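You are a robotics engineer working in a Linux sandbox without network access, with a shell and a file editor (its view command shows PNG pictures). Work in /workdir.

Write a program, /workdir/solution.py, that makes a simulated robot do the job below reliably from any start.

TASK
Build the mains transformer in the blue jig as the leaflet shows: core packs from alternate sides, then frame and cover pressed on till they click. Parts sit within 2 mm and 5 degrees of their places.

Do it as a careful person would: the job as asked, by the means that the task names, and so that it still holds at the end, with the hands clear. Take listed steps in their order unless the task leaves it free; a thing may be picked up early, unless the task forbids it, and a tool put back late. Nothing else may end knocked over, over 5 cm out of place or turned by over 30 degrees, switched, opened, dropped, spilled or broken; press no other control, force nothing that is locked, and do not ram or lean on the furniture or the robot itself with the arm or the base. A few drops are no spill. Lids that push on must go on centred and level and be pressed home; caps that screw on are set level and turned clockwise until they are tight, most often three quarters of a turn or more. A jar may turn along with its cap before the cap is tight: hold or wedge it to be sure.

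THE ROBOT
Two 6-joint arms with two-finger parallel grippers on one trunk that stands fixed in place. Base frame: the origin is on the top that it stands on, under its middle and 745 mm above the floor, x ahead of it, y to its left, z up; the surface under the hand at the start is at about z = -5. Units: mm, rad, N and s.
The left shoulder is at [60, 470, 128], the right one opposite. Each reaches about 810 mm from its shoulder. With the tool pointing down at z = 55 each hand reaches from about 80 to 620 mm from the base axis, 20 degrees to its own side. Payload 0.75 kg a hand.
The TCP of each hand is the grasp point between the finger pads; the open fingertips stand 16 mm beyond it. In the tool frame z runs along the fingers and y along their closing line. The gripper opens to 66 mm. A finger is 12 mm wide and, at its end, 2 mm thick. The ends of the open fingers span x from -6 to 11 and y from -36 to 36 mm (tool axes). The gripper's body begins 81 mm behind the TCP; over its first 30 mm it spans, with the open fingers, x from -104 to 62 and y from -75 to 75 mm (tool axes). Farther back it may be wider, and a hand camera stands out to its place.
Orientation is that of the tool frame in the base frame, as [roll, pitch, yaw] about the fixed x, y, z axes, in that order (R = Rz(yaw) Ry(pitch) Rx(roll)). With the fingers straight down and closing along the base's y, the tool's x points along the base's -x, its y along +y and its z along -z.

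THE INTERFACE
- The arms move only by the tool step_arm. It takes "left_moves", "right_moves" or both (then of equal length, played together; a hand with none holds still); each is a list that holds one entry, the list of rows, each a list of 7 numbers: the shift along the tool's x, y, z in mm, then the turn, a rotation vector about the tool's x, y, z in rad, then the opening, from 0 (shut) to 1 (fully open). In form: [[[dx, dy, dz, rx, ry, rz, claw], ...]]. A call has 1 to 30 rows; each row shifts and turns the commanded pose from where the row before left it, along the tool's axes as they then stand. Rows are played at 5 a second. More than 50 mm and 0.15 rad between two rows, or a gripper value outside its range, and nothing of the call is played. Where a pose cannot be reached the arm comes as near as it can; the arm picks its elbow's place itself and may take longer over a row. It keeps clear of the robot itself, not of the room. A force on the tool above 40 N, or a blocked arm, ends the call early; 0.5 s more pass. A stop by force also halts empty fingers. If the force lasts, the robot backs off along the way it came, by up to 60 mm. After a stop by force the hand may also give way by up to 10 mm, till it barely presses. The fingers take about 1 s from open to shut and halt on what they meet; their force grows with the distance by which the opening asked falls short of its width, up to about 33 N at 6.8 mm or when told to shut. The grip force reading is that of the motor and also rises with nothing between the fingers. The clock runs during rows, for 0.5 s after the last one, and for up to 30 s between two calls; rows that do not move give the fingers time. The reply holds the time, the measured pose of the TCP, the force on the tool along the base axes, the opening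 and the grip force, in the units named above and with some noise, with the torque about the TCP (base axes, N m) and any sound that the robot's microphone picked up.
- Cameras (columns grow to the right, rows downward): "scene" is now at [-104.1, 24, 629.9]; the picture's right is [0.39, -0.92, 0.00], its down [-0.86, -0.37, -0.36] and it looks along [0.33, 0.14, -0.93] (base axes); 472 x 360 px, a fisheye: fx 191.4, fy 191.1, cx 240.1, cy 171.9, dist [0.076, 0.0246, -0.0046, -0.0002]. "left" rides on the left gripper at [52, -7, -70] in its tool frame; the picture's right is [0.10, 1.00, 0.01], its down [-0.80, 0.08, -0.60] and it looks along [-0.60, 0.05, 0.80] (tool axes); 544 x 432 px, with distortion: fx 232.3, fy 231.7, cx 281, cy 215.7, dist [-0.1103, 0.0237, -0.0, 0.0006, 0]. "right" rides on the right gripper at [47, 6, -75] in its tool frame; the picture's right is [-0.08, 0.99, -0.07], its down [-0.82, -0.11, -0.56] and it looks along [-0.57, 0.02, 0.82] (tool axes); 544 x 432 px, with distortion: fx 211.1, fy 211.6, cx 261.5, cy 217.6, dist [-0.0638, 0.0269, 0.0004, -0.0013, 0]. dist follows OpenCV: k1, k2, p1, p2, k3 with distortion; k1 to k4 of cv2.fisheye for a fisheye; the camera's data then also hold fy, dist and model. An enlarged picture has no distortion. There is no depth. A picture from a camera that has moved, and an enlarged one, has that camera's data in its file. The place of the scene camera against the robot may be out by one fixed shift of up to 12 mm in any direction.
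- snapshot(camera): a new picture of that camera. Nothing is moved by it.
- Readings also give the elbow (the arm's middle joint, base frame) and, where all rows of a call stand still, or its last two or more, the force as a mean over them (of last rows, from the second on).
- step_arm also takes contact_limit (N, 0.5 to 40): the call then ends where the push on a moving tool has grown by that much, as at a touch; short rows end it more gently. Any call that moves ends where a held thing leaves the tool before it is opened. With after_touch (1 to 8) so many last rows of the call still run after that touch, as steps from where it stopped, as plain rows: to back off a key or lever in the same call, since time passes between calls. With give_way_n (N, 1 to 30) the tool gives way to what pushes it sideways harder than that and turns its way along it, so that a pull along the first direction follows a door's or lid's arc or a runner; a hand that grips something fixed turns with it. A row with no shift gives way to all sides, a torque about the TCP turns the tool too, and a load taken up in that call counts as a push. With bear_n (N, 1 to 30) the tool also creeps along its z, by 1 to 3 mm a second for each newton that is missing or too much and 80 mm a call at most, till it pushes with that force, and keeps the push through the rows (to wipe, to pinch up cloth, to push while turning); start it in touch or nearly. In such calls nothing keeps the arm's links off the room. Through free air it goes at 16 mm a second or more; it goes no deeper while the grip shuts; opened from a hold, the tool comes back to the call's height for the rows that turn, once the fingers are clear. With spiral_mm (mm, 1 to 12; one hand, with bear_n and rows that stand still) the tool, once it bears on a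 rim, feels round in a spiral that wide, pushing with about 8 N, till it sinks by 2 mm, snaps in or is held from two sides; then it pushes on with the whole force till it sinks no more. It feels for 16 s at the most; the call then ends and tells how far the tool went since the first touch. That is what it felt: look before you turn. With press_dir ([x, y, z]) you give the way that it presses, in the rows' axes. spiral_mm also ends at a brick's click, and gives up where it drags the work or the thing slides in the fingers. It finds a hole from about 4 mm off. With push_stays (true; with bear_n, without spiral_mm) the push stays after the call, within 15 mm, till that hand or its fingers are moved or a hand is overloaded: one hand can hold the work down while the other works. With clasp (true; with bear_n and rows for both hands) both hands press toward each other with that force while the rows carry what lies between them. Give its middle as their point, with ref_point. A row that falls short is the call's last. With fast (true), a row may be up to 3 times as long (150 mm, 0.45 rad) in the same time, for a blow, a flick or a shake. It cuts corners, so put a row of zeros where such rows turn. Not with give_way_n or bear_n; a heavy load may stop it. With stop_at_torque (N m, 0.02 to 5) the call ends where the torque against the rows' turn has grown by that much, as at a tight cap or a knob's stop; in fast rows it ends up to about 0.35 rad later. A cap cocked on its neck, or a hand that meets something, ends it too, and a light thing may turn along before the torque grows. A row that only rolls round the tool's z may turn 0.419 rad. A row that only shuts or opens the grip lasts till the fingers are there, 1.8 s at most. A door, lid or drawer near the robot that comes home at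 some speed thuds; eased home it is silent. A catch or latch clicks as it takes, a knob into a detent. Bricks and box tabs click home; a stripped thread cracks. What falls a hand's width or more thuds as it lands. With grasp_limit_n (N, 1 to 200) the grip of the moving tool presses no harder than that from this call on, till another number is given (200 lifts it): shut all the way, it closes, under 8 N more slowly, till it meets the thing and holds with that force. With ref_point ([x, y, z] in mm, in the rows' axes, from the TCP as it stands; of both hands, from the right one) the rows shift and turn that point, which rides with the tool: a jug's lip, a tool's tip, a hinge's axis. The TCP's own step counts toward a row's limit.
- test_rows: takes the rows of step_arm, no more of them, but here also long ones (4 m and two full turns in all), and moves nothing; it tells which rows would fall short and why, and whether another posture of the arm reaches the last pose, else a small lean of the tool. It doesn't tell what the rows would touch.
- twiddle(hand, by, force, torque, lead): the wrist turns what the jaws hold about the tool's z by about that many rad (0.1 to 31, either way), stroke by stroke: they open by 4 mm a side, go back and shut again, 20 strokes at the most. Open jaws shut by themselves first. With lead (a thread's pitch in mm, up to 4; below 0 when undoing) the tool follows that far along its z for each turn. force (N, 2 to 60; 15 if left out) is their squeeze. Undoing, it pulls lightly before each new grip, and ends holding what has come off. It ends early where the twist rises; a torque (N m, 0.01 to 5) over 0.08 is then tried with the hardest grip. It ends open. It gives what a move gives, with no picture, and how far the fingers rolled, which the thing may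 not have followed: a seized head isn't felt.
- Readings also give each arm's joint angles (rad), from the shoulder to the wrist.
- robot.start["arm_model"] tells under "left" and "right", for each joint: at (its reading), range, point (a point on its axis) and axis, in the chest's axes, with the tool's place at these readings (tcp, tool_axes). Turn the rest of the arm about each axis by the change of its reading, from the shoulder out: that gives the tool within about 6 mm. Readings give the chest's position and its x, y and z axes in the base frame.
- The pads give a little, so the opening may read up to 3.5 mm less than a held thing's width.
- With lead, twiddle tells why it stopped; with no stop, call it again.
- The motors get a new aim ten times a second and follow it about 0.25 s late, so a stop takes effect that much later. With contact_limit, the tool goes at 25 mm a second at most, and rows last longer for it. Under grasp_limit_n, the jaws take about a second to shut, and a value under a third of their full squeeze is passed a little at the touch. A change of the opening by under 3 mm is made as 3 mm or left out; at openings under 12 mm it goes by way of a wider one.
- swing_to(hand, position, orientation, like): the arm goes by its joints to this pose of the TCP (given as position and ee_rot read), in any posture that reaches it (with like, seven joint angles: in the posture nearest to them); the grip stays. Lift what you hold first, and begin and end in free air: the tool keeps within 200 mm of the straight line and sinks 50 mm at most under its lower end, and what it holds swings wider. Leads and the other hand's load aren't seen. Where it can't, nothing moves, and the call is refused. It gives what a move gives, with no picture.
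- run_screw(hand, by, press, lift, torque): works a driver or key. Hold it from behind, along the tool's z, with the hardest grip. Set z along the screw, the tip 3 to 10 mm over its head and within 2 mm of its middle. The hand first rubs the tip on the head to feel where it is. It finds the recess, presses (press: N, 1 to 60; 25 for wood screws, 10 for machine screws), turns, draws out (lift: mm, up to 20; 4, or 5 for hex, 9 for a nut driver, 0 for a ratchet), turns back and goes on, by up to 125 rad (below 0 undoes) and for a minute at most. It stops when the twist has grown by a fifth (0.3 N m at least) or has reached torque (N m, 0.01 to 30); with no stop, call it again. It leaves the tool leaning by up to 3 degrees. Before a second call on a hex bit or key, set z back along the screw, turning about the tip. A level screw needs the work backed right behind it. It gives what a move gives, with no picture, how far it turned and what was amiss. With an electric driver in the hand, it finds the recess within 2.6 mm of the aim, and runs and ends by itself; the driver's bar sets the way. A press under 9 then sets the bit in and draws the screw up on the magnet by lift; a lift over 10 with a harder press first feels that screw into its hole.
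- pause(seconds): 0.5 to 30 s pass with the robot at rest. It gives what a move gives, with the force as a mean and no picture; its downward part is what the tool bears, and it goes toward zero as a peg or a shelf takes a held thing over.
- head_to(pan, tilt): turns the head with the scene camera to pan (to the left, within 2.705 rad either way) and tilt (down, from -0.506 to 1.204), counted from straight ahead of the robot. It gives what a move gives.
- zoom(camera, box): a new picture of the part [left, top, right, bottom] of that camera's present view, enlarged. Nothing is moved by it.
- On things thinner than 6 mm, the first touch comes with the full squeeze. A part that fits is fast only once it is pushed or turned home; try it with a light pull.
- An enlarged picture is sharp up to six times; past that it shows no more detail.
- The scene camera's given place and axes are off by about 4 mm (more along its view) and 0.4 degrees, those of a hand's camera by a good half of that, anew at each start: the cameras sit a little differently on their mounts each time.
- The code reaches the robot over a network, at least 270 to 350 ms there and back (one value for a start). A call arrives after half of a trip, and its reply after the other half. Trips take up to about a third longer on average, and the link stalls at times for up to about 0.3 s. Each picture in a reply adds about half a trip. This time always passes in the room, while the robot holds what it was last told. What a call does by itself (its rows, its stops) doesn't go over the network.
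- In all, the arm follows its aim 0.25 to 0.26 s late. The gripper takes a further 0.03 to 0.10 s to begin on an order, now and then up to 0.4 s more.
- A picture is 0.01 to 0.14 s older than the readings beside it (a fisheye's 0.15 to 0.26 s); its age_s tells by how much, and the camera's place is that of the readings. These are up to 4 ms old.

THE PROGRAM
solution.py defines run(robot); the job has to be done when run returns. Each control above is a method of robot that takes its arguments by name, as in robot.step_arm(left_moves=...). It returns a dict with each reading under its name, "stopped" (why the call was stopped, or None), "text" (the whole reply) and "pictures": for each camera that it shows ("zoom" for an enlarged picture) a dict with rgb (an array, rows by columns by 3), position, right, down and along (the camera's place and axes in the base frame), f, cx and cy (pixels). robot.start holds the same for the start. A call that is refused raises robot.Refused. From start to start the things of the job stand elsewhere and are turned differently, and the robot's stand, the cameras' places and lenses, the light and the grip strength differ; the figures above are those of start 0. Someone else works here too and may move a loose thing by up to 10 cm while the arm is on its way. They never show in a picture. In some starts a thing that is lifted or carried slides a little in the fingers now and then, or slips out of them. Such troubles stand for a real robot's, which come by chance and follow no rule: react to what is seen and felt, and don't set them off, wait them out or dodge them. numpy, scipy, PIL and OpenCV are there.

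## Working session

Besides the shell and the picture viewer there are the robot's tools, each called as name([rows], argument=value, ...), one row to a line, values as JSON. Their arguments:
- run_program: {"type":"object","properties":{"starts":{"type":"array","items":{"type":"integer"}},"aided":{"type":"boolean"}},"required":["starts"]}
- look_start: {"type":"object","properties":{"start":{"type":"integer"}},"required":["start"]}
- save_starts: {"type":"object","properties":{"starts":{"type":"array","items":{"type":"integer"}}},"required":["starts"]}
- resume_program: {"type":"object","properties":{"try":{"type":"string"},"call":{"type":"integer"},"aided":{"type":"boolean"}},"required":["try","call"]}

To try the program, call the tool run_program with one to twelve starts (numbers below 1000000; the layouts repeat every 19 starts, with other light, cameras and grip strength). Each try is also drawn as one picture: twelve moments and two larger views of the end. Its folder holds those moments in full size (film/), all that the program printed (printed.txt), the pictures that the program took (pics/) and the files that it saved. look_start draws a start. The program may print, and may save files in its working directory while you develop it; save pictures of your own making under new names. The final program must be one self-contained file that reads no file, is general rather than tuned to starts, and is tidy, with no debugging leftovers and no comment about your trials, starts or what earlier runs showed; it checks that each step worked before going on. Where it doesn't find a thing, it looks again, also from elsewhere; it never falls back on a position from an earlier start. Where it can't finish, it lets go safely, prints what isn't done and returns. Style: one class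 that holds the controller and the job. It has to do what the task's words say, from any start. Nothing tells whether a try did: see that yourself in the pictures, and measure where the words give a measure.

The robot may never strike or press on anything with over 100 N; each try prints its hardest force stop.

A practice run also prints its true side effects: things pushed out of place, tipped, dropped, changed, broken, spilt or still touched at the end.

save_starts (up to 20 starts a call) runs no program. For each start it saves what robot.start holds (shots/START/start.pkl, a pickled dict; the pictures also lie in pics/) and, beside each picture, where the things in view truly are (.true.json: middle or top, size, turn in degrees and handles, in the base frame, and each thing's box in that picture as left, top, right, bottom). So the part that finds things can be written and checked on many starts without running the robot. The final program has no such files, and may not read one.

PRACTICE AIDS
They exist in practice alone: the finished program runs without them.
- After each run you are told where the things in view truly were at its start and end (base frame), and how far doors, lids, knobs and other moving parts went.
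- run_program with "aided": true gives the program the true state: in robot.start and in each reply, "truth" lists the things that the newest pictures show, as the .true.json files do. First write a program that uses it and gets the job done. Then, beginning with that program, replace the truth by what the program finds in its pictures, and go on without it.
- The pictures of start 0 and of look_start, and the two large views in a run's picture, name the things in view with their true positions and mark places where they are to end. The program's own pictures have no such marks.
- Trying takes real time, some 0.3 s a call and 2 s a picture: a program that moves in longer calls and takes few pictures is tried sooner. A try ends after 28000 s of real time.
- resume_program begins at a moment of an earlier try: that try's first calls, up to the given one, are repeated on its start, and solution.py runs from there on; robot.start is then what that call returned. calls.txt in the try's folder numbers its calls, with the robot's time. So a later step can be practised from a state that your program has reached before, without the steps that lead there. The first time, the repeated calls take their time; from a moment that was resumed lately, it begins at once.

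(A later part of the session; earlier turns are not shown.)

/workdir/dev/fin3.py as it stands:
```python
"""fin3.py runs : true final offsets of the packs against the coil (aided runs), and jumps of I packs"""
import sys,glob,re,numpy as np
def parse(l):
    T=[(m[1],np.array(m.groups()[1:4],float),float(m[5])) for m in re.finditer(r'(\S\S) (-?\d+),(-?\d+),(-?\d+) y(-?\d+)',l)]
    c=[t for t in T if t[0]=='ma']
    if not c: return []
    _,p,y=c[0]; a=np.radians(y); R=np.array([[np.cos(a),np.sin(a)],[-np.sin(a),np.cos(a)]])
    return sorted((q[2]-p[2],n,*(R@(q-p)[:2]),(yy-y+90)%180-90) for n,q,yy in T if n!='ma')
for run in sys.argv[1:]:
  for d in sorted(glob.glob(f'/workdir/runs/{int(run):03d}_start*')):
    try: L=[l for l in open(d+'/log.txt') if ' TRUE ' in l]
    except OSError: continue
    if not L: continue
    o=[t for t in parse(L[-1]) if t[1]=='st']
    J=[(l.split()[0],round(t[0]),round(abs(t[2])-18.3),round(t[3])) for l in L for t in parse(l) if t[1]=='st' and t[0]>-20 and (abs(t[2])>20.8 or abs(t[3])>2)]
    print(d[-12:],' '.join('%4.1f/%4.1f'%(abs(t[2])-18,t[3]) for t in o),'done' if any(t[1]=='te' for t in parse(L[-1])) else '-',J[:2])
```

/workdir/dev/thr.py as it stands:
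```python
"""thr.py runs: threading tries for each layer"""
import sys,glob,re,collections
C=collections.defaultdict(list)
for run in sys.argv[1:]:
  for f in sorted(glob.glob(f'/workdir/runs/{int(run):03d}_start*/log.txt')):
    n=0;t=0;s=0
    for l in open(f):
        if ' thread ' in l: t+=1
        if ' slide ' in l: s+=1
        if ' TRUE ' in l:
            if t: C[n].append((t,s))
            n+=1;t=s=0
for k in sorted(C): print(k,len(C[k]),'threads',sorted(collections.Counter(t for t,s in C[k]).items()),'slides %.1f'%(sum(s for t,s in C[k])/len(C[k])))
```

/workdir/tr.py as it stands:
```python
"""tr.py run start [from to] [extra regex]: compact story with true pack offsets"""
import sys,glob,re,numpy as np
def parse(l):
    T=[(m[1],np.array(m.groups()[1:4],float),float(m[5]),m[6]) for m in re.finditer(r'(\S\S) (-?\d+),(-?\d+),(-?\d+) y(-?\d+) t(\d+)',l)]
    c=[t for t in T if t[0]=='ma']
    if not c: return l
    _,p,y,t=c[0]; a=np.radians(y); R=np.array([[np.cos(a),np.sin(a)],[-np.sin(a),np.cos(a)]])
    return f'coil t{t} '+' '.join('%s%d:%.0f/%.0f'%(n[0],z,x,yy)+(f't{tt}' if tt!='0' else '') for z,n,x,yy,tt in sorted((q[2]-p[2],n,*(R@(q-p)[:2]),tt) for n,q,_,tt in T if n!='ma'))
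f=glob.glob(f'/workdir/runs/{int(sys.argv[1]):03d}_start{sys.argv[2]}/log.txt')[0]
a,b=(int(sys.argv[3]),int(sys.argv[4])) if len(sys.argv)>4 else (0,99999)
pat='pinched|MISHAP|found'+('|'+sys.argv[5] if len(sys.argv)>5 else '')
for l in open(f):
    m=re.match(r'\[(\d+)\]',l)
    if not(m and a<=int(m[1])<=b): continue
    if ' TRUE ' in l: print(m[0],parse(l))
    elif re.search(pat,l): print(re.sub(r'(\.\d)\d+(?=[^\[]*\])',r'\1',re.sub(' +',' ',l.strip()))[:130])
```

```bash
cd /workdir && for s in 180 185 193; do echo "=== $s"; python tr.py 51 $s 0 1700 'SKIP|core|undone|plan' | grep -v found | head -42; cat runs/051_start$s/printed.txt | uniq -c | head -20; done
```

```text
=== 180
[0] SKIP {4} (0, -5)
[91] plan 0.000 right [226.1 -62.7 -0.7] [-0. -1. -0.] 43 None
[131] coil t0 
[131] plan 1.741 left [-67.5 207.3 12.7] [-0.9 0. 0.3] 28 None
[192] coil t0 e-16:-4/1
[192] plan 2.212 right [ 119.1 -297.3 12.7] [ 1. -0. -0.] 22 None
[242] pinched 44.243 [ 0.0 -0.7 0.1]
[250] coil t0 e-16:-4/-0 s-16:20/0
[250] plan 0.431 left [ 74.4 204.1 12.7] [-1. 0. -0.] 28 None
[329] coil t0 e-16:-4/-0 s-16:21/0 e-8:7/0
[329] plan 0.200 right [ 17.7 -284.0 12.7] [-1. 0. -0.] 16 None
[365] plan 2.520 left [ 10.8 139.5 12.7] [ 0.9 -0. -0.2 ] 10 None
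[438] coil t0 e-16:-5/-0 s-16:20/0 e-8:6/0 s-8:-22/-5 e1:-6/-0
[438] plan 2.200 right [ 93.8 -246.2 12.7] [ 1. -0. -0.] 10 None
[486] coil t0 e-16:-4/-0 s-16:21/0 e-8:6/0 s-8:-21/-6 e1:-5/-0 s1:20/0
[493] V151 core [2, 3] [(3, -1.0, 0.6), (-1, -1.0, 0.0)] 1.482
[499] V153 core [1, 4] [(-1, 1.0, 0.0), (3, 0.0, -5.7)] 1.475
[513] pinched 61.327 [-4.0 -1.5 -3.4]
[523] V157 core [1, 4] [(0, 1.0, 0.3), (4, -1.0, -9.0)] 1.275
[537] pinched 61.334 [-4.3 -2.1 -3.2]
[547] V161 core [1, 4] [(15, 1.0, -0.3), (0, -14.0, 2.7)] 1.275
[557] pinched 45.701 [-0.0 -0.2 -0.2]
[576] pinched 61.338 [-4.6 -1.4 -2.9]
[581] plan 0.516 left [ 16.1 268.3 13.1] [-0.9 0. -0.2 ] 12 None
[656] coil t0 e-16:-5/-0 s-16:21/-2 e-8:5/-1 s-8:-23/-20 e1:-8/-0 s1:20/-2 e9:5/-1
[656] plan 8.906 right [ 52.2 -342.6 11.3] [0. 0.8 0.5] 40 [ 285. -315. -0.7]
[684] plan 0.114 right [ 215.3 -244.2 -0.1] [-1. 0. -0.] 9 None
[726] coil t0 e-16:-6/-0 s-16:20/-2 e-8:4/-1 s-8:-24/-20 e1:-9/-0 s1:19/-2 e9:5/-1 s9:-20/-1
[732] V207 core [2, 3, 6] [(3, 0.0, 0.9), (0, 1.0, 0.3), (-2, 0.0, 0.9)] 1.482
[738] V209 core [1, 4, 5] [(1, 0.0, 0.3), (-16, -9.0, -3.0), (1, -4.0, -0.6)] 1.475
[749] pinched 45.983 [ 0.8 0.1 -0.5]
[762] pinched 45.982 [ 0.1 -1.3 0.0]
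[781] pinched 53.800 [-0.3 -0.2 0.3]
[791] V217 core [1, 4, 5] [(42, 0.0, -0.3), (33, 0.0, 1.8), (1, 1.0, -0.9)] 1.275
[791] plan 4.486 right [ 139.6 -103.5 57.2] [-1. 0. -0.] 49 [ 215. -245. -0.7]
[795] plan 4.670 right [ 139.7 -101.8 57.3] [-1. 0. -0.1] 23 [ 215. -245. -0.7]
[855] plan 5.012 right [ 144.3 -103.4 64.6] [ 0.9 -0. -0.3 ] 42 [ 32.3 -140.2 -0.3]
[916] plan 3.639 right [ 88.2 -77.2 11.1 ] [ 0. 0.9 -0.3 ] 36 [ 32.3 -140.2 -0.3]
[973] plan 3.216 right [145. -56.8 66.4] [-1. 0. -0.] 50 [ 32.3 -140.2 -0.3]
[1038] plan 8.706 left [142.3 -60.7 58.8] [ 0.7 -0. -0.7] 20 [ -16.2 -182.7 -0.2]
[1096] plan 3.312 right [ 72.2 -116.5 3.8] [-0. -1. -0.] 27 [ -16.2 -182.7 -0.2]
[1116] plan 4.772 right [140.6 -77.9 57.5] [ 1. -0. -0.] 59 [ 32.3 -140.2 -0.3]
      1 Step 5 has come undone, so step 9 is taken back.
      1 Step 5 has come undone, so step 8 is taken back.
      1 Step 5 has come undone, so step 7 is taken back.
      1 Mishap in step 7: stopped in row 7 (left hand): the held thing left the tool; the commanded pose is now the measured one.
      1 Step 5 has come undone, so step 6 is taken back.
      1 Step 5 has come undone, so step 5 is taken back.
      2 Mishap in step 9: the fingers did not close on the I pack.
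      1 Mishap in step 9: no hand can take the I pack.
      1 Stopped, as no I pack can be found.  Not done: I pack, frame, cover.
=== 185
[0] SKIP {6} (-4, 2.5)
[85] plan 0.200 right [ 97.7 -200.4 -1.5] [-0. 1. -0.] 32 None
[124] coil t0 
[124] plan 0.000 right [-162.5 -129.4 11.9] [-1. 0. -0.] 111 None
[178] coil t0 e-16:5/0
[178] plan 0.228 right [224.3 29.6 11.9] [-1. 0. -0.] 87 None
[217] coil t0 e-16:5/0 s-16:-19/-1
[217] plan 0.347 right [-163.5 -258.6 11.9] [-1. 0. -0.] 87 None
[274] coil t0 e-16:4/1 s-16:-20/-0 e-8:-6/1
[274] plan 0.000 right [271.5 -0.2 11.9] [-1. 0. -0.] 44 None
[323] pinched 45.764 [0.0 0.2 1.0]
[331] coil t0 e-16:4/1 s-16:-20/-0 e-8:-4/1 s-8:19/1
[337] V117 core [2] [(-4, -1.0, -0.9)] 1.433
[337] plan 0.000 right [ -98.6 -197.3 11.9] [-1. 0. -0.] 57 None
[394] coil t0 e-16:4/1 s-16:-20/-0 e-8:-5/-0 s-8:19/1 e0:5/0
[394] plan 0.621 right [332.9 64.0 11.9] [-0.9 0. 0.2 ] 32 None
[434] plan 0.149 right [-234.9 -178.4 11.9] [-1. 0. -0.] 30 None
[494] coil t0 e-16:4/1 s-16:-30/3t90 s-16:-20/-0 e-8:-5/-0 s-8:19/1 e0:5/0 e9:-6/0
[494] plan 1.192 left [273.2 94.6 10.1] [-0.9 0. 0.3] 4 None
[559] pinched 45.583 [-0.3 1.0 2.2]
[567] coil t0 e-16:4/0 s-16:-30/2t90 s-16:-21/-1 e-8:-6/-1 s-8:18/-0 e0:4/-1 e9:-5/-0 s9:18/-0
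[573] V188 core [2, 3, 6] [(-3, -10.0, 1.5), (49, 0.0, -0.3), (50, -5.0, 1.8)] 1.433
[588] pinched 52.314 [-1.9 -2.3 0.1]
[599] V192 core [2, 3, 6] [(-2, -7.0, 2.4), (52, 1.0, 0.3), (58, -2.0, 1.8)] 1.437
[607] pinched 52.309 [-2.3 -1.6 0.2]
[619] pinched 53.776 [-0.2 -0.4 0.2]
[630] V198 core [2, 3, 6] [(-2, -7.0, 1.2), (51, 1.0, 0.9), (57, 1.0, 1.8)] 1.439
[638] pinched 52.504 [-1.9 -2.1 -0.3]
[648] V202 core [1, 4, 5] [(-4, 0.0, -0.9), (-2, 0.0, -0.6), (-1, -1.0, -0.3)] 1.154
[648] plan 4.350 right [ 26.4 -123.8 53.6 ] [ 1. -0. -0.] 40 [ 215. -245. -1.5]
[676] plan 3.898 right [ 40.6 -105.3 53.2] [ 1. -0. -0.] 53 [ 285. -175. -1.5]
[729] plan 5.698 right [ 48.2 -92.9 71.3] [-0. -0.8 0.5] 53 [ 154.2 -128.7 -1.5]
[749] plan 5.717 right [ 56.3 -88.1 30.5] [-0.9 0. 0.3] 23 [ 154.2 -128.7 -1.5]
[784] plan 0.412 right [ 215.8 -244.7 -1.4] [-1. 0. -0.] 14 None
[824] coil t0 s-16:-27/1t90 s-16:-19/-0 e-8:-5/-0 s-8:19/0 e0:4/-1 s0:-19/-1
[829] V245 core [2, 3] [(-1, -8.0, 1.2), (-1, 0.0, -0.3)] 1.439
[839] pinched 52.496 [-1.6 -1.7 -0.3]
[850] V249 core [2, 3] [(-1, -7.0, 1.2), (-1, 2.0, -0.3)] 1.434
[860] pinched 52.298 [-2.0 -1.2 -0.8 ]
[871] V253 core [2, 3] [(-1, -6.0, 1.8), (0, 2.0, 0.0)] 1.436
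[883] pinched 52.293 [-1.7 -1.3 -0.6]
[895] pinched 53.758 [-0.3 0.0 -0.2 ]
      1 Step 7 has come undone, so step 9 is taken back.
      1 Step 7 has come undone, so step 8 is taken back.
      1 Step 7 has come undone, so step 7 is taken back.
      1 Mishap in step 9: no hand can take the I pack.
      2 Mishap in step 9: the I pack would not go home.
     21 Mishap in step 9: a pose was out of reach.
      1 Stopped, as too many tries have failed.  Not done: I pack, frame, cover.
=== 193
[0] SKIP {4} (-4, 2.5)
[82] plan 0.200 left [215.8 239.9 -6.9] [-0. -1. -0.] 34 None
[128] coil t0 
[128] plan 0.000 left [377.9 205.2 6.5] [-1. 0. -0.] 96 None
[190] coil t0 e-16:-6/0
[190] plan 0.598 right [ 89.9 -281.8 6.5] [-1. 0. -0.] 49 None
[245] pinched 46.383 [-0.0 1.0 1.2]
[253] coil t0 e-16:-5/1 s-16:19/1
[253] plan 0.203 left [448.7 163.4 5.4] [-1. 0. -0.] 66 None
[319] coil t0 e-16:-4/-0 s-16:20/-0 e-8:6/-0
[319] plan 0.200 right [ 34.8 -210.3 6.5] [-1. 0. -0.] 61 None
[352] plan 1.030 left [434.2 274.3 6.5] [-0.9 0. 0.2 ] 36 None
[420] coil t0 e-16:-4/-0 s-16:-34/3t90 s-16:20/-0 e-8:6/-0 e0:-4/-0
[420] plan 0.602 right [ 77.4 -172.2 6.5] [-1. 0. -0.] 25 None
[461] coil t0 e-16:-4/-0 s-16:-34/3t90 s-16:20/-0 e-8:6/-0 e0:-4/-0 s0:19/1
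[468] V145 core [2, 3] [(2, 0.0, 0.3), (1, -1.0, -0.3)] 1.485
[475] V147 core [1, 4] [(50, -14.0, 3.0), (42, -14.0, 1.8)] 1.475
[490] pinched 63.349 [-0.4 -2.6 -8.5]
[502] pinched 53.831 [-0.2 0.4 2.1]
[512] V153 core [1, 4] [(48, -11.0, 3.3), (42, -1.0, -1.8)] 1.275
[526] pinched 63.348 [-0.0 -2.5 -8.3]
[539] pinched 53.831 [-0.1 0.8 1.2]
[549] V159 core [1, 4] [(47, -9.0, 3.9), (40, -14.0, 2.4)] 1.275
[563] pinched 63.348 [ 0.2 -2.3 -8.1]
[578] pinched 53.832 [0.1 0.3 0.3]
[583] plan 4.885 left [190.4 42.4 41.0] [ 1. -0. -0.] 55 [145. 175. -6.9]
[614] plan 3.591 left [178.7 21.0 41.1] [-1. 0. -0.] 61 [285. 175. -6.9]
[656] plan 3.606 left [168.4 11.3 43.8] [ 1. -0. -0.] 59 [ 66.1 113.8 -6.6]
[665] plan 4.925 left [164.2 5.5 25.4] [-1. 0. 0.1] 26 [ 66.1 113.8 -6.6]
[683] plan 4.508 left [167.9 48.1 42.8] [-0. -0.9 0.3 ] 51 [ 66.1 113.8 -6.6]
[700] plan 3.756 left [213.7 37.6 56.4] [ 0.9 -0. 0.3 ] 65 [ 66.1 113.8 -6.6]
[718] plan 2.171 left [162.3 5.7 26.6] [-0.9 0. -0.3] 6 None
[736] plan 0.149 left [145.9 175.1 -6.6] [-1. 0. -0.] 40 None
[793] pinched 46.714 [-0.2 1.1 0.7]
[801] coil t0 e-16:-4/-0 s-16:-33/4t90 s-16:19/-0 e-8:5/-1 s-8:-18/-1
[806] V216 core [2] [(1, 0.0, -0.3)] 1.285
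[806] plan 0.198 left [284.9 174.7 -6.6] [-1. 0. -0.] 33 None
[874] coil t0 e-16:-4/-0 s-16:-33/4t90 e-8:5/-1 s-8:-19/-1 e0:-4/-0
[874] plan 0.584 right [ 134.2 -237.3 6.5] [-1. 0. -0.] 12 None
[922] coil t0 e-16:-4/-0 s-16:-33/4t90 s-16:19/-0 e-8:5/-1 s-8:-19/-1 e0:-5/-1 s0:19/-0
[929] V251 core [2, 3] [(1, 0.0, 0.0), (-1, 0.0, 0.0)] 1.485
[936] V253 core [1, 4] [(-2, -12.0, 4.5), (2, 1.0, -0.3)] 1.471
      1 Step 5 has come undone, so step 7 is taken back.
      1 Step 5 has come undone, so step 6 is taken back.
      1 Step 5 has come undone, so step 5 is taken back.
      3 Mishap in step 9: no hand can take the I pack.
      1 Stopped, as too many tries have failed.  Not done: I pack, frame, cover.
```

```bash
cd /workdir && cat src/f_motion.py
```

```text
# -------------------------------------------------------------- controller

# What the filter estimates.  For each arm: six joint offsets, four terms of sag, a fixed and
# a wandering error of the tool.  Then the things' scale, the jig and the part in view.
ARM_DOUBT = np.r_[[0.03] * 6, [0.006] * 4, [0.8] * 3, [0.005] * 3, [0.35] * 3, [0.002] * 3]
SCALE_SLOT, JIG_SLOTS, PART_SLOTS = 44, np.arange(45, 51), np.arange(51, 57)
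FULL_OPENING = 66.0

# The leaflet's steps: each part and its place on the jig, whose x runs from left to right.
STEPS = [Body(COIL, shift(z=-POCKET)),
         *[Body(shape, turn(z=np.pi * (k + side)) @ shift(x, 0, k * LAYER))
           for k in range(4) for shape, side, x in ((E_PACK, 0, -4.5), (I_PACK, 1, -18.4))],
         Body(FRAME, frame()), Body(COVER, shift(z=41.5))]
LAST_PACK = 8

# From where each part goes home, and how far from there it arrives, in its own frame.
ENTRY = {"coil": (0, 0, POCKET + 3), "E pack": (-30, 0, 2.5), "I pack": (-4.5, 0, 2.5),
         "frame": (0, 0, 37.5), "cover": (0, 0, 10)}
ARRIVAL = {"coil": (0, 0, 14), "E pack": (-10, 0, 14), "I pack": (-10, 0, 14),
           "frame": (0, 0, 28), "cover": (0, 0, 16)}

# How the fingers take each upright part: (yaw, cost) of the hand, and (x, z, cost) of their tips.
GRIPS = {"coil": ([(90, 0), (-90, 0), (0, 0.5), (180, 0.5)], [(0, 41, 0)]),
         "E pack": ([(0, 0), (180, 2)], [(-1.5, 2, 0), (-10, 2, 0.5), (7, 2, 0.5)]),
         "I pack": ([(0, 0), (180, 2)], [(-2.5, 2, 0)]),
         "frame": ([(90, 0), (-90, 0)], [(0, 26, 0)]),
         "cover": ([(0, 0), (180, 0), (90, 0), (-90, 0)], [(0, 5, 0)])}
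WIDTHS = {"coil": (26.2, 33.4), "E pack": (36, 54), "I pack": (9, 54), "frame": (52.6, 54),
          "cover": (29.3, 33.3)}
OFF_CENTRE = {"coil": (5, 11), "E pack": (11, 22.5), "I pack": (3, 18), "frame": (0, 18),
              "cover": (8, 9)}
HEIGHTS = {"coil": (41, 25, 9), "E pack": (2,), "I pack": (2,), "frame": (26, 12), "cover": (5, 10)}
LOOKALIKE = {"coil": (0, 0, 90), "E pack": (0, 0, 180), "I pack": (0, 90, 0), "frame": (0, 0, 90),
             "cover": (0, 0, 90)}
WEIGHTS = {"coil": 0.6, "E pack": 0.9, "I pack": 0.3, "frame": 0.5, "cover": 0.1}
PITCHES = (0, -0.2, 0.2, -0.38, 0.38)
CLICKING = ("frame", "cover")
HOVER, MOST_LEAN, MOST_ASIDE = 60, 1.05, 680
TOLERANCE = (2, 2, 2, 5 * DEG, 5 * DEG, 5 * DEG)
TURN_SLACK = (0.015, 0.015, 0.012)


class TransformerBuilder:
    """Moves the arms, keeps track of the things, and does the leaflet's steps."""

    def __init__(self, robot):
        self.robot, self.reading = robot, dict(robot.start)
        self.arms = []
        for k, hand in enumerate(HANDS):
            self.arm = SimpleNamespace(
                hand=hand, claw=1.0, errors=np.zeros(22), slots=np.arange(22) + 22 * k,
                shoulder=np.add(robot.start["arm_model"][hand]["point"][1],
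                                robot.start["chest position"]),
                lens=robot.start["pictures"][hand], mount_fix=frame(), calibrated=False,
                bias=np.zeros(6), refused=[], adrift=True)
            self.arm.command = self.arm.looked_from = self.read()
            self.arm.mount = inv(self.read()) @ camera_pose(self.arm.lens)
            self.arms.append(self.arm)
        self.doubt = np.diag(np.r_[ARM_DOUBT, ARM_DOUBT, 0.015, [10, 10, 7, 0, 0, 0.02] * 2] ** 2)
        self.fixtures = [POLE] + [Body(STAND, frame(at=arm.shoulder)) for arm in self.arms]
        self.jig, self.scale = None, 1.0
        self.scene = self.scene_jig = self.view = None
        self.scene_fix, self.haunts = frame(), {}
        self.loose, self.free_spots, self.phantoms, self.scouted = [], [], [], []
        self.built, self.checked, self.faulty = [], 0, np.inf
        self.held = self.grip = self.way_out = self.lost = None
        self.chances = 0
        self.clicked = self.unsure = self.troubled = False

    # ---- where the tool is

    def read(self):
        """The tool's pose by the motors."""
        angles = self.reading[self.arm.hand + "_ee_rot"]
        return frame(Rotation.from_euler("xyz", angles).as_matrix(),
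                     self.reading[self.arm.hand + "_position"])

    def opening(self):
        return self.reading[self.arm.hand + "_opening"]

    def load(self):
        return norm(self.reading[self.arm.hand + "_force"])

    def joints(self):
        return inverse(self.arm.shoulder, self.read())

    def sag(self, q):
        """The joints' errors for each of the ten terms that model them."""
        return np.c_[np.eye(6), np.diag(jacobian(self.arm.shoulder, q)[2] / 300)[:, 1:5]]

    def true_links(self, q):
        errors = self.arm.errors
        poses = links(self.arm.shoulder, q + self.sag(q) @ errors[:10])
        poses[6] = poses[6] @ nudged(frame(), errors[10:16] + errors[16:])
        return poses

    def tool(self):
        """The tool's true pose, as far as the cameras have shown it."""
        return self.true_links(self.joints())[6]

    def joints_for(self, tool):
        """What the joints read when the tool truly is at this pose."""
        errors = self.arm.errors
        q = inverse(self.arm.shoulder, tool @ inv(nudged(frame(), errors[10:16] + errors[16:])))
        return q - self.sag(q - errors[:6]) @ errors[:10]

    # ---- moving

    def note(self, reply):
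        self.reading.update(reply)
        heard = reply["text"].partition("heard:")[2].partition("\n")[0]
        self.clicked |= "snap" in heard or "click" in heard
        return reply

    def rows(self, path):
        """The rows that lead the command through these joint angles, and where it ends."""
        pose, rows = self.arm.command, []
        for q in path:
            goal = forward(self.arm.shoulder, q)
            way = gap(pose, goal)
            for left in range(int(max(norm(way[:3]) / 45, norm(way[3:]) / 0.14)) + 1, 0, -1):
                step = inv(pose) @ between(pose, goal, 1 / left)
                step = np.r_[step[:3, 3].round(1), (rotvec(step) / DEG).round(2) * DEG]
                rows.append([*step.tolist(), self.arm.claw])
                pose = pose @ nudged(frame(), step)
        return rows, pose

    def send(self, rows, **options):
        """Plays rows.  A stop or a row that falls short is a mishap."""
        for first in range(0, len(rows), 30):
            moves = {self.arm.hand + "_moves": [rows[first:first + 30]]}
            reply = self.note(self.robot.step_arm(**moves, **options))
            short = "out of reach" in reply["text"]
            if short:
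                self.arm.refused.append(inverse(self.arm.shoulder, self.arm.command))
            if short or reply["stopped"]:
                self.arm.command, self.arm.adrift = self.read(), True
                raise RuntimeError(reply["stopped"] or "a pose was out of reach")

    def play(self, path, force=(0, 0, 0)):
        """Leads the joints along a path while the fingertips push with a force (N)."""
        q = path[-1]
        rates = jacobian(self.arm.shoulder, q, apply(forward(self.arm.shoulder, q), TIP))[:3]
        weight = WEIGHTS[self.held.shape.name] * self.scale ** 3 if self.held else 0
        lean = self.arm.bias + np.add(force, (0, 0, weight)) @ rates / STIFFNESS
        rows, self.arm.command = self.rows([q + lean - droop(q) for q in path])
        self.send(rows)

    def reset_command(self):
        """Rows shift the commanded pose, which is only known for sure after a swing to it."""
        hand, q = self.arm.hand, self.joints()
        pose = forward(self.arm.shoulder, q + self.arm.bias - droop(q))
        self.note(self.robot.swing_to(
            hand=hand, position=pose[:3, 3].tolist(), like=self.reading[hand + "_joint angles"],
            orientation=Rotation.from_matrix(pose[:3, :3]).as_euler("xyz").tolist()))
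        self.arm.command, self.arm.adrift = pose, False

    def steady(self):
        """Lets the arm come to rest, so that the readings hold for the next picture."""
        self.note(self.robot.pause(seconds=0.5))

    def set_claw(self, opening):
        self.arm.claw = float(np.clip(opening / FULL_OPENING, 0, 1))
        self.send([[0.0] * 6 + [self.arm.claw]] * 2)

    def glide(self, goal, pace=3.0, force=(0, 0, 0)):
        """Moves the tool straight; each joint's command leads by what its friction takes."""
        start = self.tool()
        way = gap(start, goal)
        count = int(max(norm(way[:3]), 150 * norm(way[3:])) / pace) + 3
        shares = 1 - np.linspace(1, 0, count + 1) ** 1.4
        path = np.clip([self.joints_for(between(start, goal, share)) for share in shares],
                       np.minimum(JOINT_LOW, self.joints()), np.maximum(JOINT_HIGH, self.joints()))
        pull = np.clip(np.diff(path, axis=0) / np.diff(shares)[:, None] / 0.002, -1, 1)
        first = path[0] + 0.7 * drag(path[0]) * pull[0]
        self.play([first, *(path[1:] + drag(path[-1]) * pull)], force)
        DBG.move(self, 'glide', path[-1], path[0], force)  # dbg

    def business_end(self):
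        """The point that has to be placed, in the tool's frame."""
        return self.held.pose[:3, 3] if self.held else TIP

    def miss(self, goal):
        """The shift and the turn that would bring the business end to where the goal has it."""
        end = frame(at=self.business_end())
        return gap(self.tool() @ end, goal @ end)

    def trim(self, goal, aside, height, force=None):
        """Mends a small miss with the few joints that serve best; the others stay stuck.

        A dying shake takes those joints through their friction.  With a force, the tool
        is to bear on something.  While it is in the air, the miss tunes the commands.
        """
        q, slack = self.joints(), np.array([aside, aside, height, *TURN_SLACK])
        rates = jacobian(self.arm.shoulder, q, apply(self.read(), self.business_end()))
        rates, miss = rates / slack[:, None], self.miss(goal) / slack

        def step_of(free):
            return np.linalg.lstsq(rates * free, miss, rcond=None)[0]

        def expected(free):
            return norm(np.c_[rates @ step_of(free) - miss, 0.4 * rates * SCATTER * free])

        choices = np.array(list(itertools.product((0, 1), repeat=6)))[1:]
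        free = min(choices if force is None else choices[choices[:, 1] == 1], key=expected)
        target, shake = q + step_of(free), (drag(q) + BREAKAWAY) * free
        self.play([target + shake * (1.3 - 0.13 * k) * (-1) ** k for k in range(8)] + [target],
                  (0, 0, 0) if force is None else force)
        DBG.move(self, 'trim', target, q, force)  # dbg
        if force is None or self.miss(goal)[2] < -1.5:
            self.arm.bias += 0.3 * np.clip(target - self.joints(), -0.01, 0.01)

    def settle(self, goal, aside, height, force=None, tries=8):
        """Trims until the business end is within a slack (mm) of where the goal has it.

        Gives the distance that is left.
        """
        bias = self.arm.bias.copy()
        if norm(self.miss(goal)[:3]) > 4 and force is None:
            self.glide(goal)
        for _ in range(tries):
            miss = np.abs(self.miss(goal))
            if norm(miss[:2]) < aside and (miss[2:] < (height, *TURN_SLACK)).all():
                break
            self.trim(goal, aside, height, force)
            if self.load() > 22:
                break
        DBG.say('settle', _, self.miss(goal) * DBG.U, force)  # dbg
        if self.miss(goal)[2] < -1.5 and self.reading[self.arm.hand + "_force"][2] > 5:
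            self.arm.bias = bias
        return norm(self.miss(goal)[:3])

    def rise(self, by):
        self.glide(shift(z=by) @ self.tool(), 5.0)

    # ---- finding a way

    def table(self):
        return self.jig.pose[2, 3] - DECK * self.scale if self.jig else 0.0

    def assembly(self):
        return [Body(b.shape, self.jig.pose @ b.pose, self.scale) for b in self.built]

    def things(self):
        return [self.jig, *self.assembly(), *self.loose] if self.jig else []

    def room(self, path, working=False):
        """The room that the arm has at each of these joint angles.

        The fingertips of a working hand don't count.  The robot keeps its arm off the
        pole by the readings, so these count there, too.  What stands far out to the sides
        isn't known, so the arm keeps away from there.
        """
        ends = finger_backs(58, (15, 28, 42, 56)) if working else finger_backs(self.opening())
        if self.held and not working:
            box = np.linspace(self.held.shape.low, self.held.shape.high, 4) * self.scale
            ends = np.r_[ends, apply(self.held.pose, block(*box.T))]
        spheres = np.r_[SPHERES, np.c_[np.full(len(ends), 6), ends, np.zeros(len(ends))]]
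        poses = np.array([(self.true_links(q), links(self.arm.shoulder, q)) for q in path])
        on = poses[:, :, spheres[:, 0].astype(int)].swapaxes(0, 1)
        true, read = np.einsum("kpsij,sj->kpsi", on[..., :3, :3], spheres[:, 1:4]) + on[..., :3, 3]
        least = np.minimum.reduce([true[..., 2] - self.table(), clearance(POLE, read),
                                   MOST_ASIDE - np.abs(true[..., 1])])
        for body in self.fixtures:
            own = (spheres[:, 0] == 1) * (body.shape is STAND)
            least = np.minimum(least, clearance(body, true) + 1000 * own)
        for body in self.things():
            least = np.minimum(least, clearance(body, true) + 1000 * working * (spheres[:, 4] == 0))
        return (least - spheres[:, 4]).min(1)

    def room_at(self, tool):
        """The room that the arm has for work at a tool pose; none if it can't be there."""
        q = self.joints_for(tool)
        if within_range(q, 0.1) and all(np.abs(q - bad).max() > 0.05 for bad in self.arm.refused):
            return self.room([q], working=True)[0]
        return 0.0

    def route(self, goal):
        """Joint angles at the corners of a free way to the goal, as low and short as may be."""
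        start = self.joints()
        ends, rooms = [self.true_links(q)[6] for q in (start, goal)], self.room([start, goal])
        spare = min(4, leeway([start, goal], self.opening())) - 1

        def via(pose, height, radius):
            out = pose[:2, 3] - self.arm.shoulder[:2]
            place = self.arm.shoulder[:2] + out * np.clip(norm(out), 170, radius) / norm(out)
            return self.joints_for(frame(pose[:3, :3], (*place, max(height, pose[2, 3]))))

        def free(path, caution):
            places = np.array([self.true_links(q)[6, :3, 3] for q in path])
            needed = [min(room, 0.7 * room) - 1.5 + norms((places - end[:3, 3]) * caution)
                      for room, end in zip(rooms, ends)]
            return ((self.room(path) > np.minimum(np.minimum(*needed), 15)).all()
                    and leeway(path, self.opening()) > spare)

        low, top = sorted(pose[2, 3] for pose in ends)
        detours = sorted(itertools.product((low, top, top + 30, top + 70, top + 130, 330, 380),
                                           (900, 480, 400, 320, 240, 170)),
                         key=lambda detour: detour[0] - 0.3 * min(detour[1], 550))
        for aside, (height, radius) in itertools.product((0.5, 0.08), detours):
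            lifts = np.minimum(height, (height, top + 30, low + 130, low + 60, low))
            for lift in np.unique(lifts)[::-1]:
                way = [start, via(ends[0], lift, 900), via(ends[0], height, radius),
                       via(ends[1], height, radius), via(ends[1], lift, 900), goal]
                if (all(within_range(q) or norm(q - start) < 1e-3 for q in way)
                        and free(self.along(way, 15), (aside, aside, 0.08))):
                    return way
        self.arm.refused.append(goal)
        return None

    def along(self, way, stride):
        """Joint angles along a way, about a stride (mm) apart."""
        path = []
        for a, b in zip(way, way[1:]):
            speed = np.max([np.abs(jacobian(self.arm.shoulder, q) @ (b - a)) for q in (a, b)], 0)
            count = int(np.ceil(max(norm(speed[:3]), 200 * norm(speed[3:])) / stride - 0.02))
            path += [a + (b - a) * (k + 1) / count for k in range(count)]
        return path or [way[-1]]

    def travel(self, goal):
        """Goes through free air to a tool pose, or to joint angles."""
        goal = self.joints_for(goal) if goal.ndim == 2 else goal
        way = self.route(goal)
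        if way is None:
            raise RuntimeError("there is no free way for the arm")
        self.play(self.along(way, 20 if self.held else 27) + [goal])

    def use(self, arm):
        """Makes this arm the working one; the other gets out of its way."""
        if arm is not self.arm:
            self.park()
            self.arm = arm

    def park(self):
        if np.abs(self.joints() - PARKED).max() > 0.1:
            self.travel(PARKED)
```

```bash
cd /workdir && python dev/thr.py 51 2>&1 | tail -20; python dev/thr.py 50 2>&1 | tail -20; python dev/fin3.py 51 | tail -15
```

```text
1 12 threads [(1, 12)] slides 4.8
2 1 threads [(1, 1)] slides 7.0
3 11 threads [(1, 11)] slides 5.1
4 8 threads [(1, 8)] slides 7.4
5 3 threads [(1, 3)] slides 5.7
6 8 threads [(1, 8)] slides 6.0
7 4 threads [(1, 4)] slides 5.8
8 1 threads [(1, 1)] slides 5.0
9 8 threads [(1, 8)] slides 5.4
11 1 threads [(1, 1)] slides 5.0
1 12 threads [(1, 12)] slides 4.3
3 12 threads [(1, 12)] slides 5.0
5 12 threads [(1, 12)] slides 4.2
7 11 threads [(1, 11)] slides 5.6
8 1 threads [(1, 1)] slides 6.0
051_start179 -0.3/-0.7 -0.3/-0.7 -1.0/ 0.0 -0.3/-0.7 done [('[363]', -14, 11, -4), ('[407]', -14, 11, -4)]
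051_start180 12.0/-19.6  2.1/-1.0  1.0/ 1.0 - [('[329]', -16, 3, 0), ('[438]', -8, 3, -5)]
051_start181  1.1/ 0.7  0.4/-0.0  1.8/ 0.0  1.1/-0.7 done [('[485]', -7, 1, -4), ('[526]', -7, 1, -4)]
051_start182 -0.9/ 0.2 -1.0/ 0.8 done [('[357]', -15, 39, 5), ('[867]', 1, 3, -2)]
051_start183  1.4/-0.7 -0.3/-0.7  1.4/-0.7  0.7/-0.5 done [('[275]', -16, 2, 4), ('[335]', -16, 2, 4)]
051_start184  1.1/-1.4 -0.3/-0.1  1.1/ 0.0 -1.0/ 0.6 done [('[499]', 1, 1, -4), ('[575]', 1, 1, -4)]
051_start185  8.2/ 1.5 -0.2/ 0.4  1.4/ 0.8 -0.8/-0.4 - [('[494]', -16, 11, 3), ('[567]', -16, 12, 2)]
051_start186  1.0/ 0.3 done [('[609]', -16, 11, 3), ('[683]', -16, 11, 3)]
051_start187 -1.0/-0.1 -1.0/ 0.1 -1.1/-1.5 -1.0/ 0.1 done [('[414]', -14, 17, -4), ('[471]', -14, 16, -3)]
051_start188  1.4/-0.8  0.9/ 0.0 done [('[388]', -15, 11, -3), ('[470]', -15, 11, -3)]
051_start189 -0.2/-0.0 -1.6/-0.1  0.6/ 0.6 -1.4/-1.5 done [('[435]', -7, 1, 4), ('[500]', -7, 1, 4)]
051_start193 10.7/ 7.7  1.7/ 0.2  0.4/ 0.2 - [('[420]', -16, 16, 3), ('[461]', -16, 16, 3)]
```

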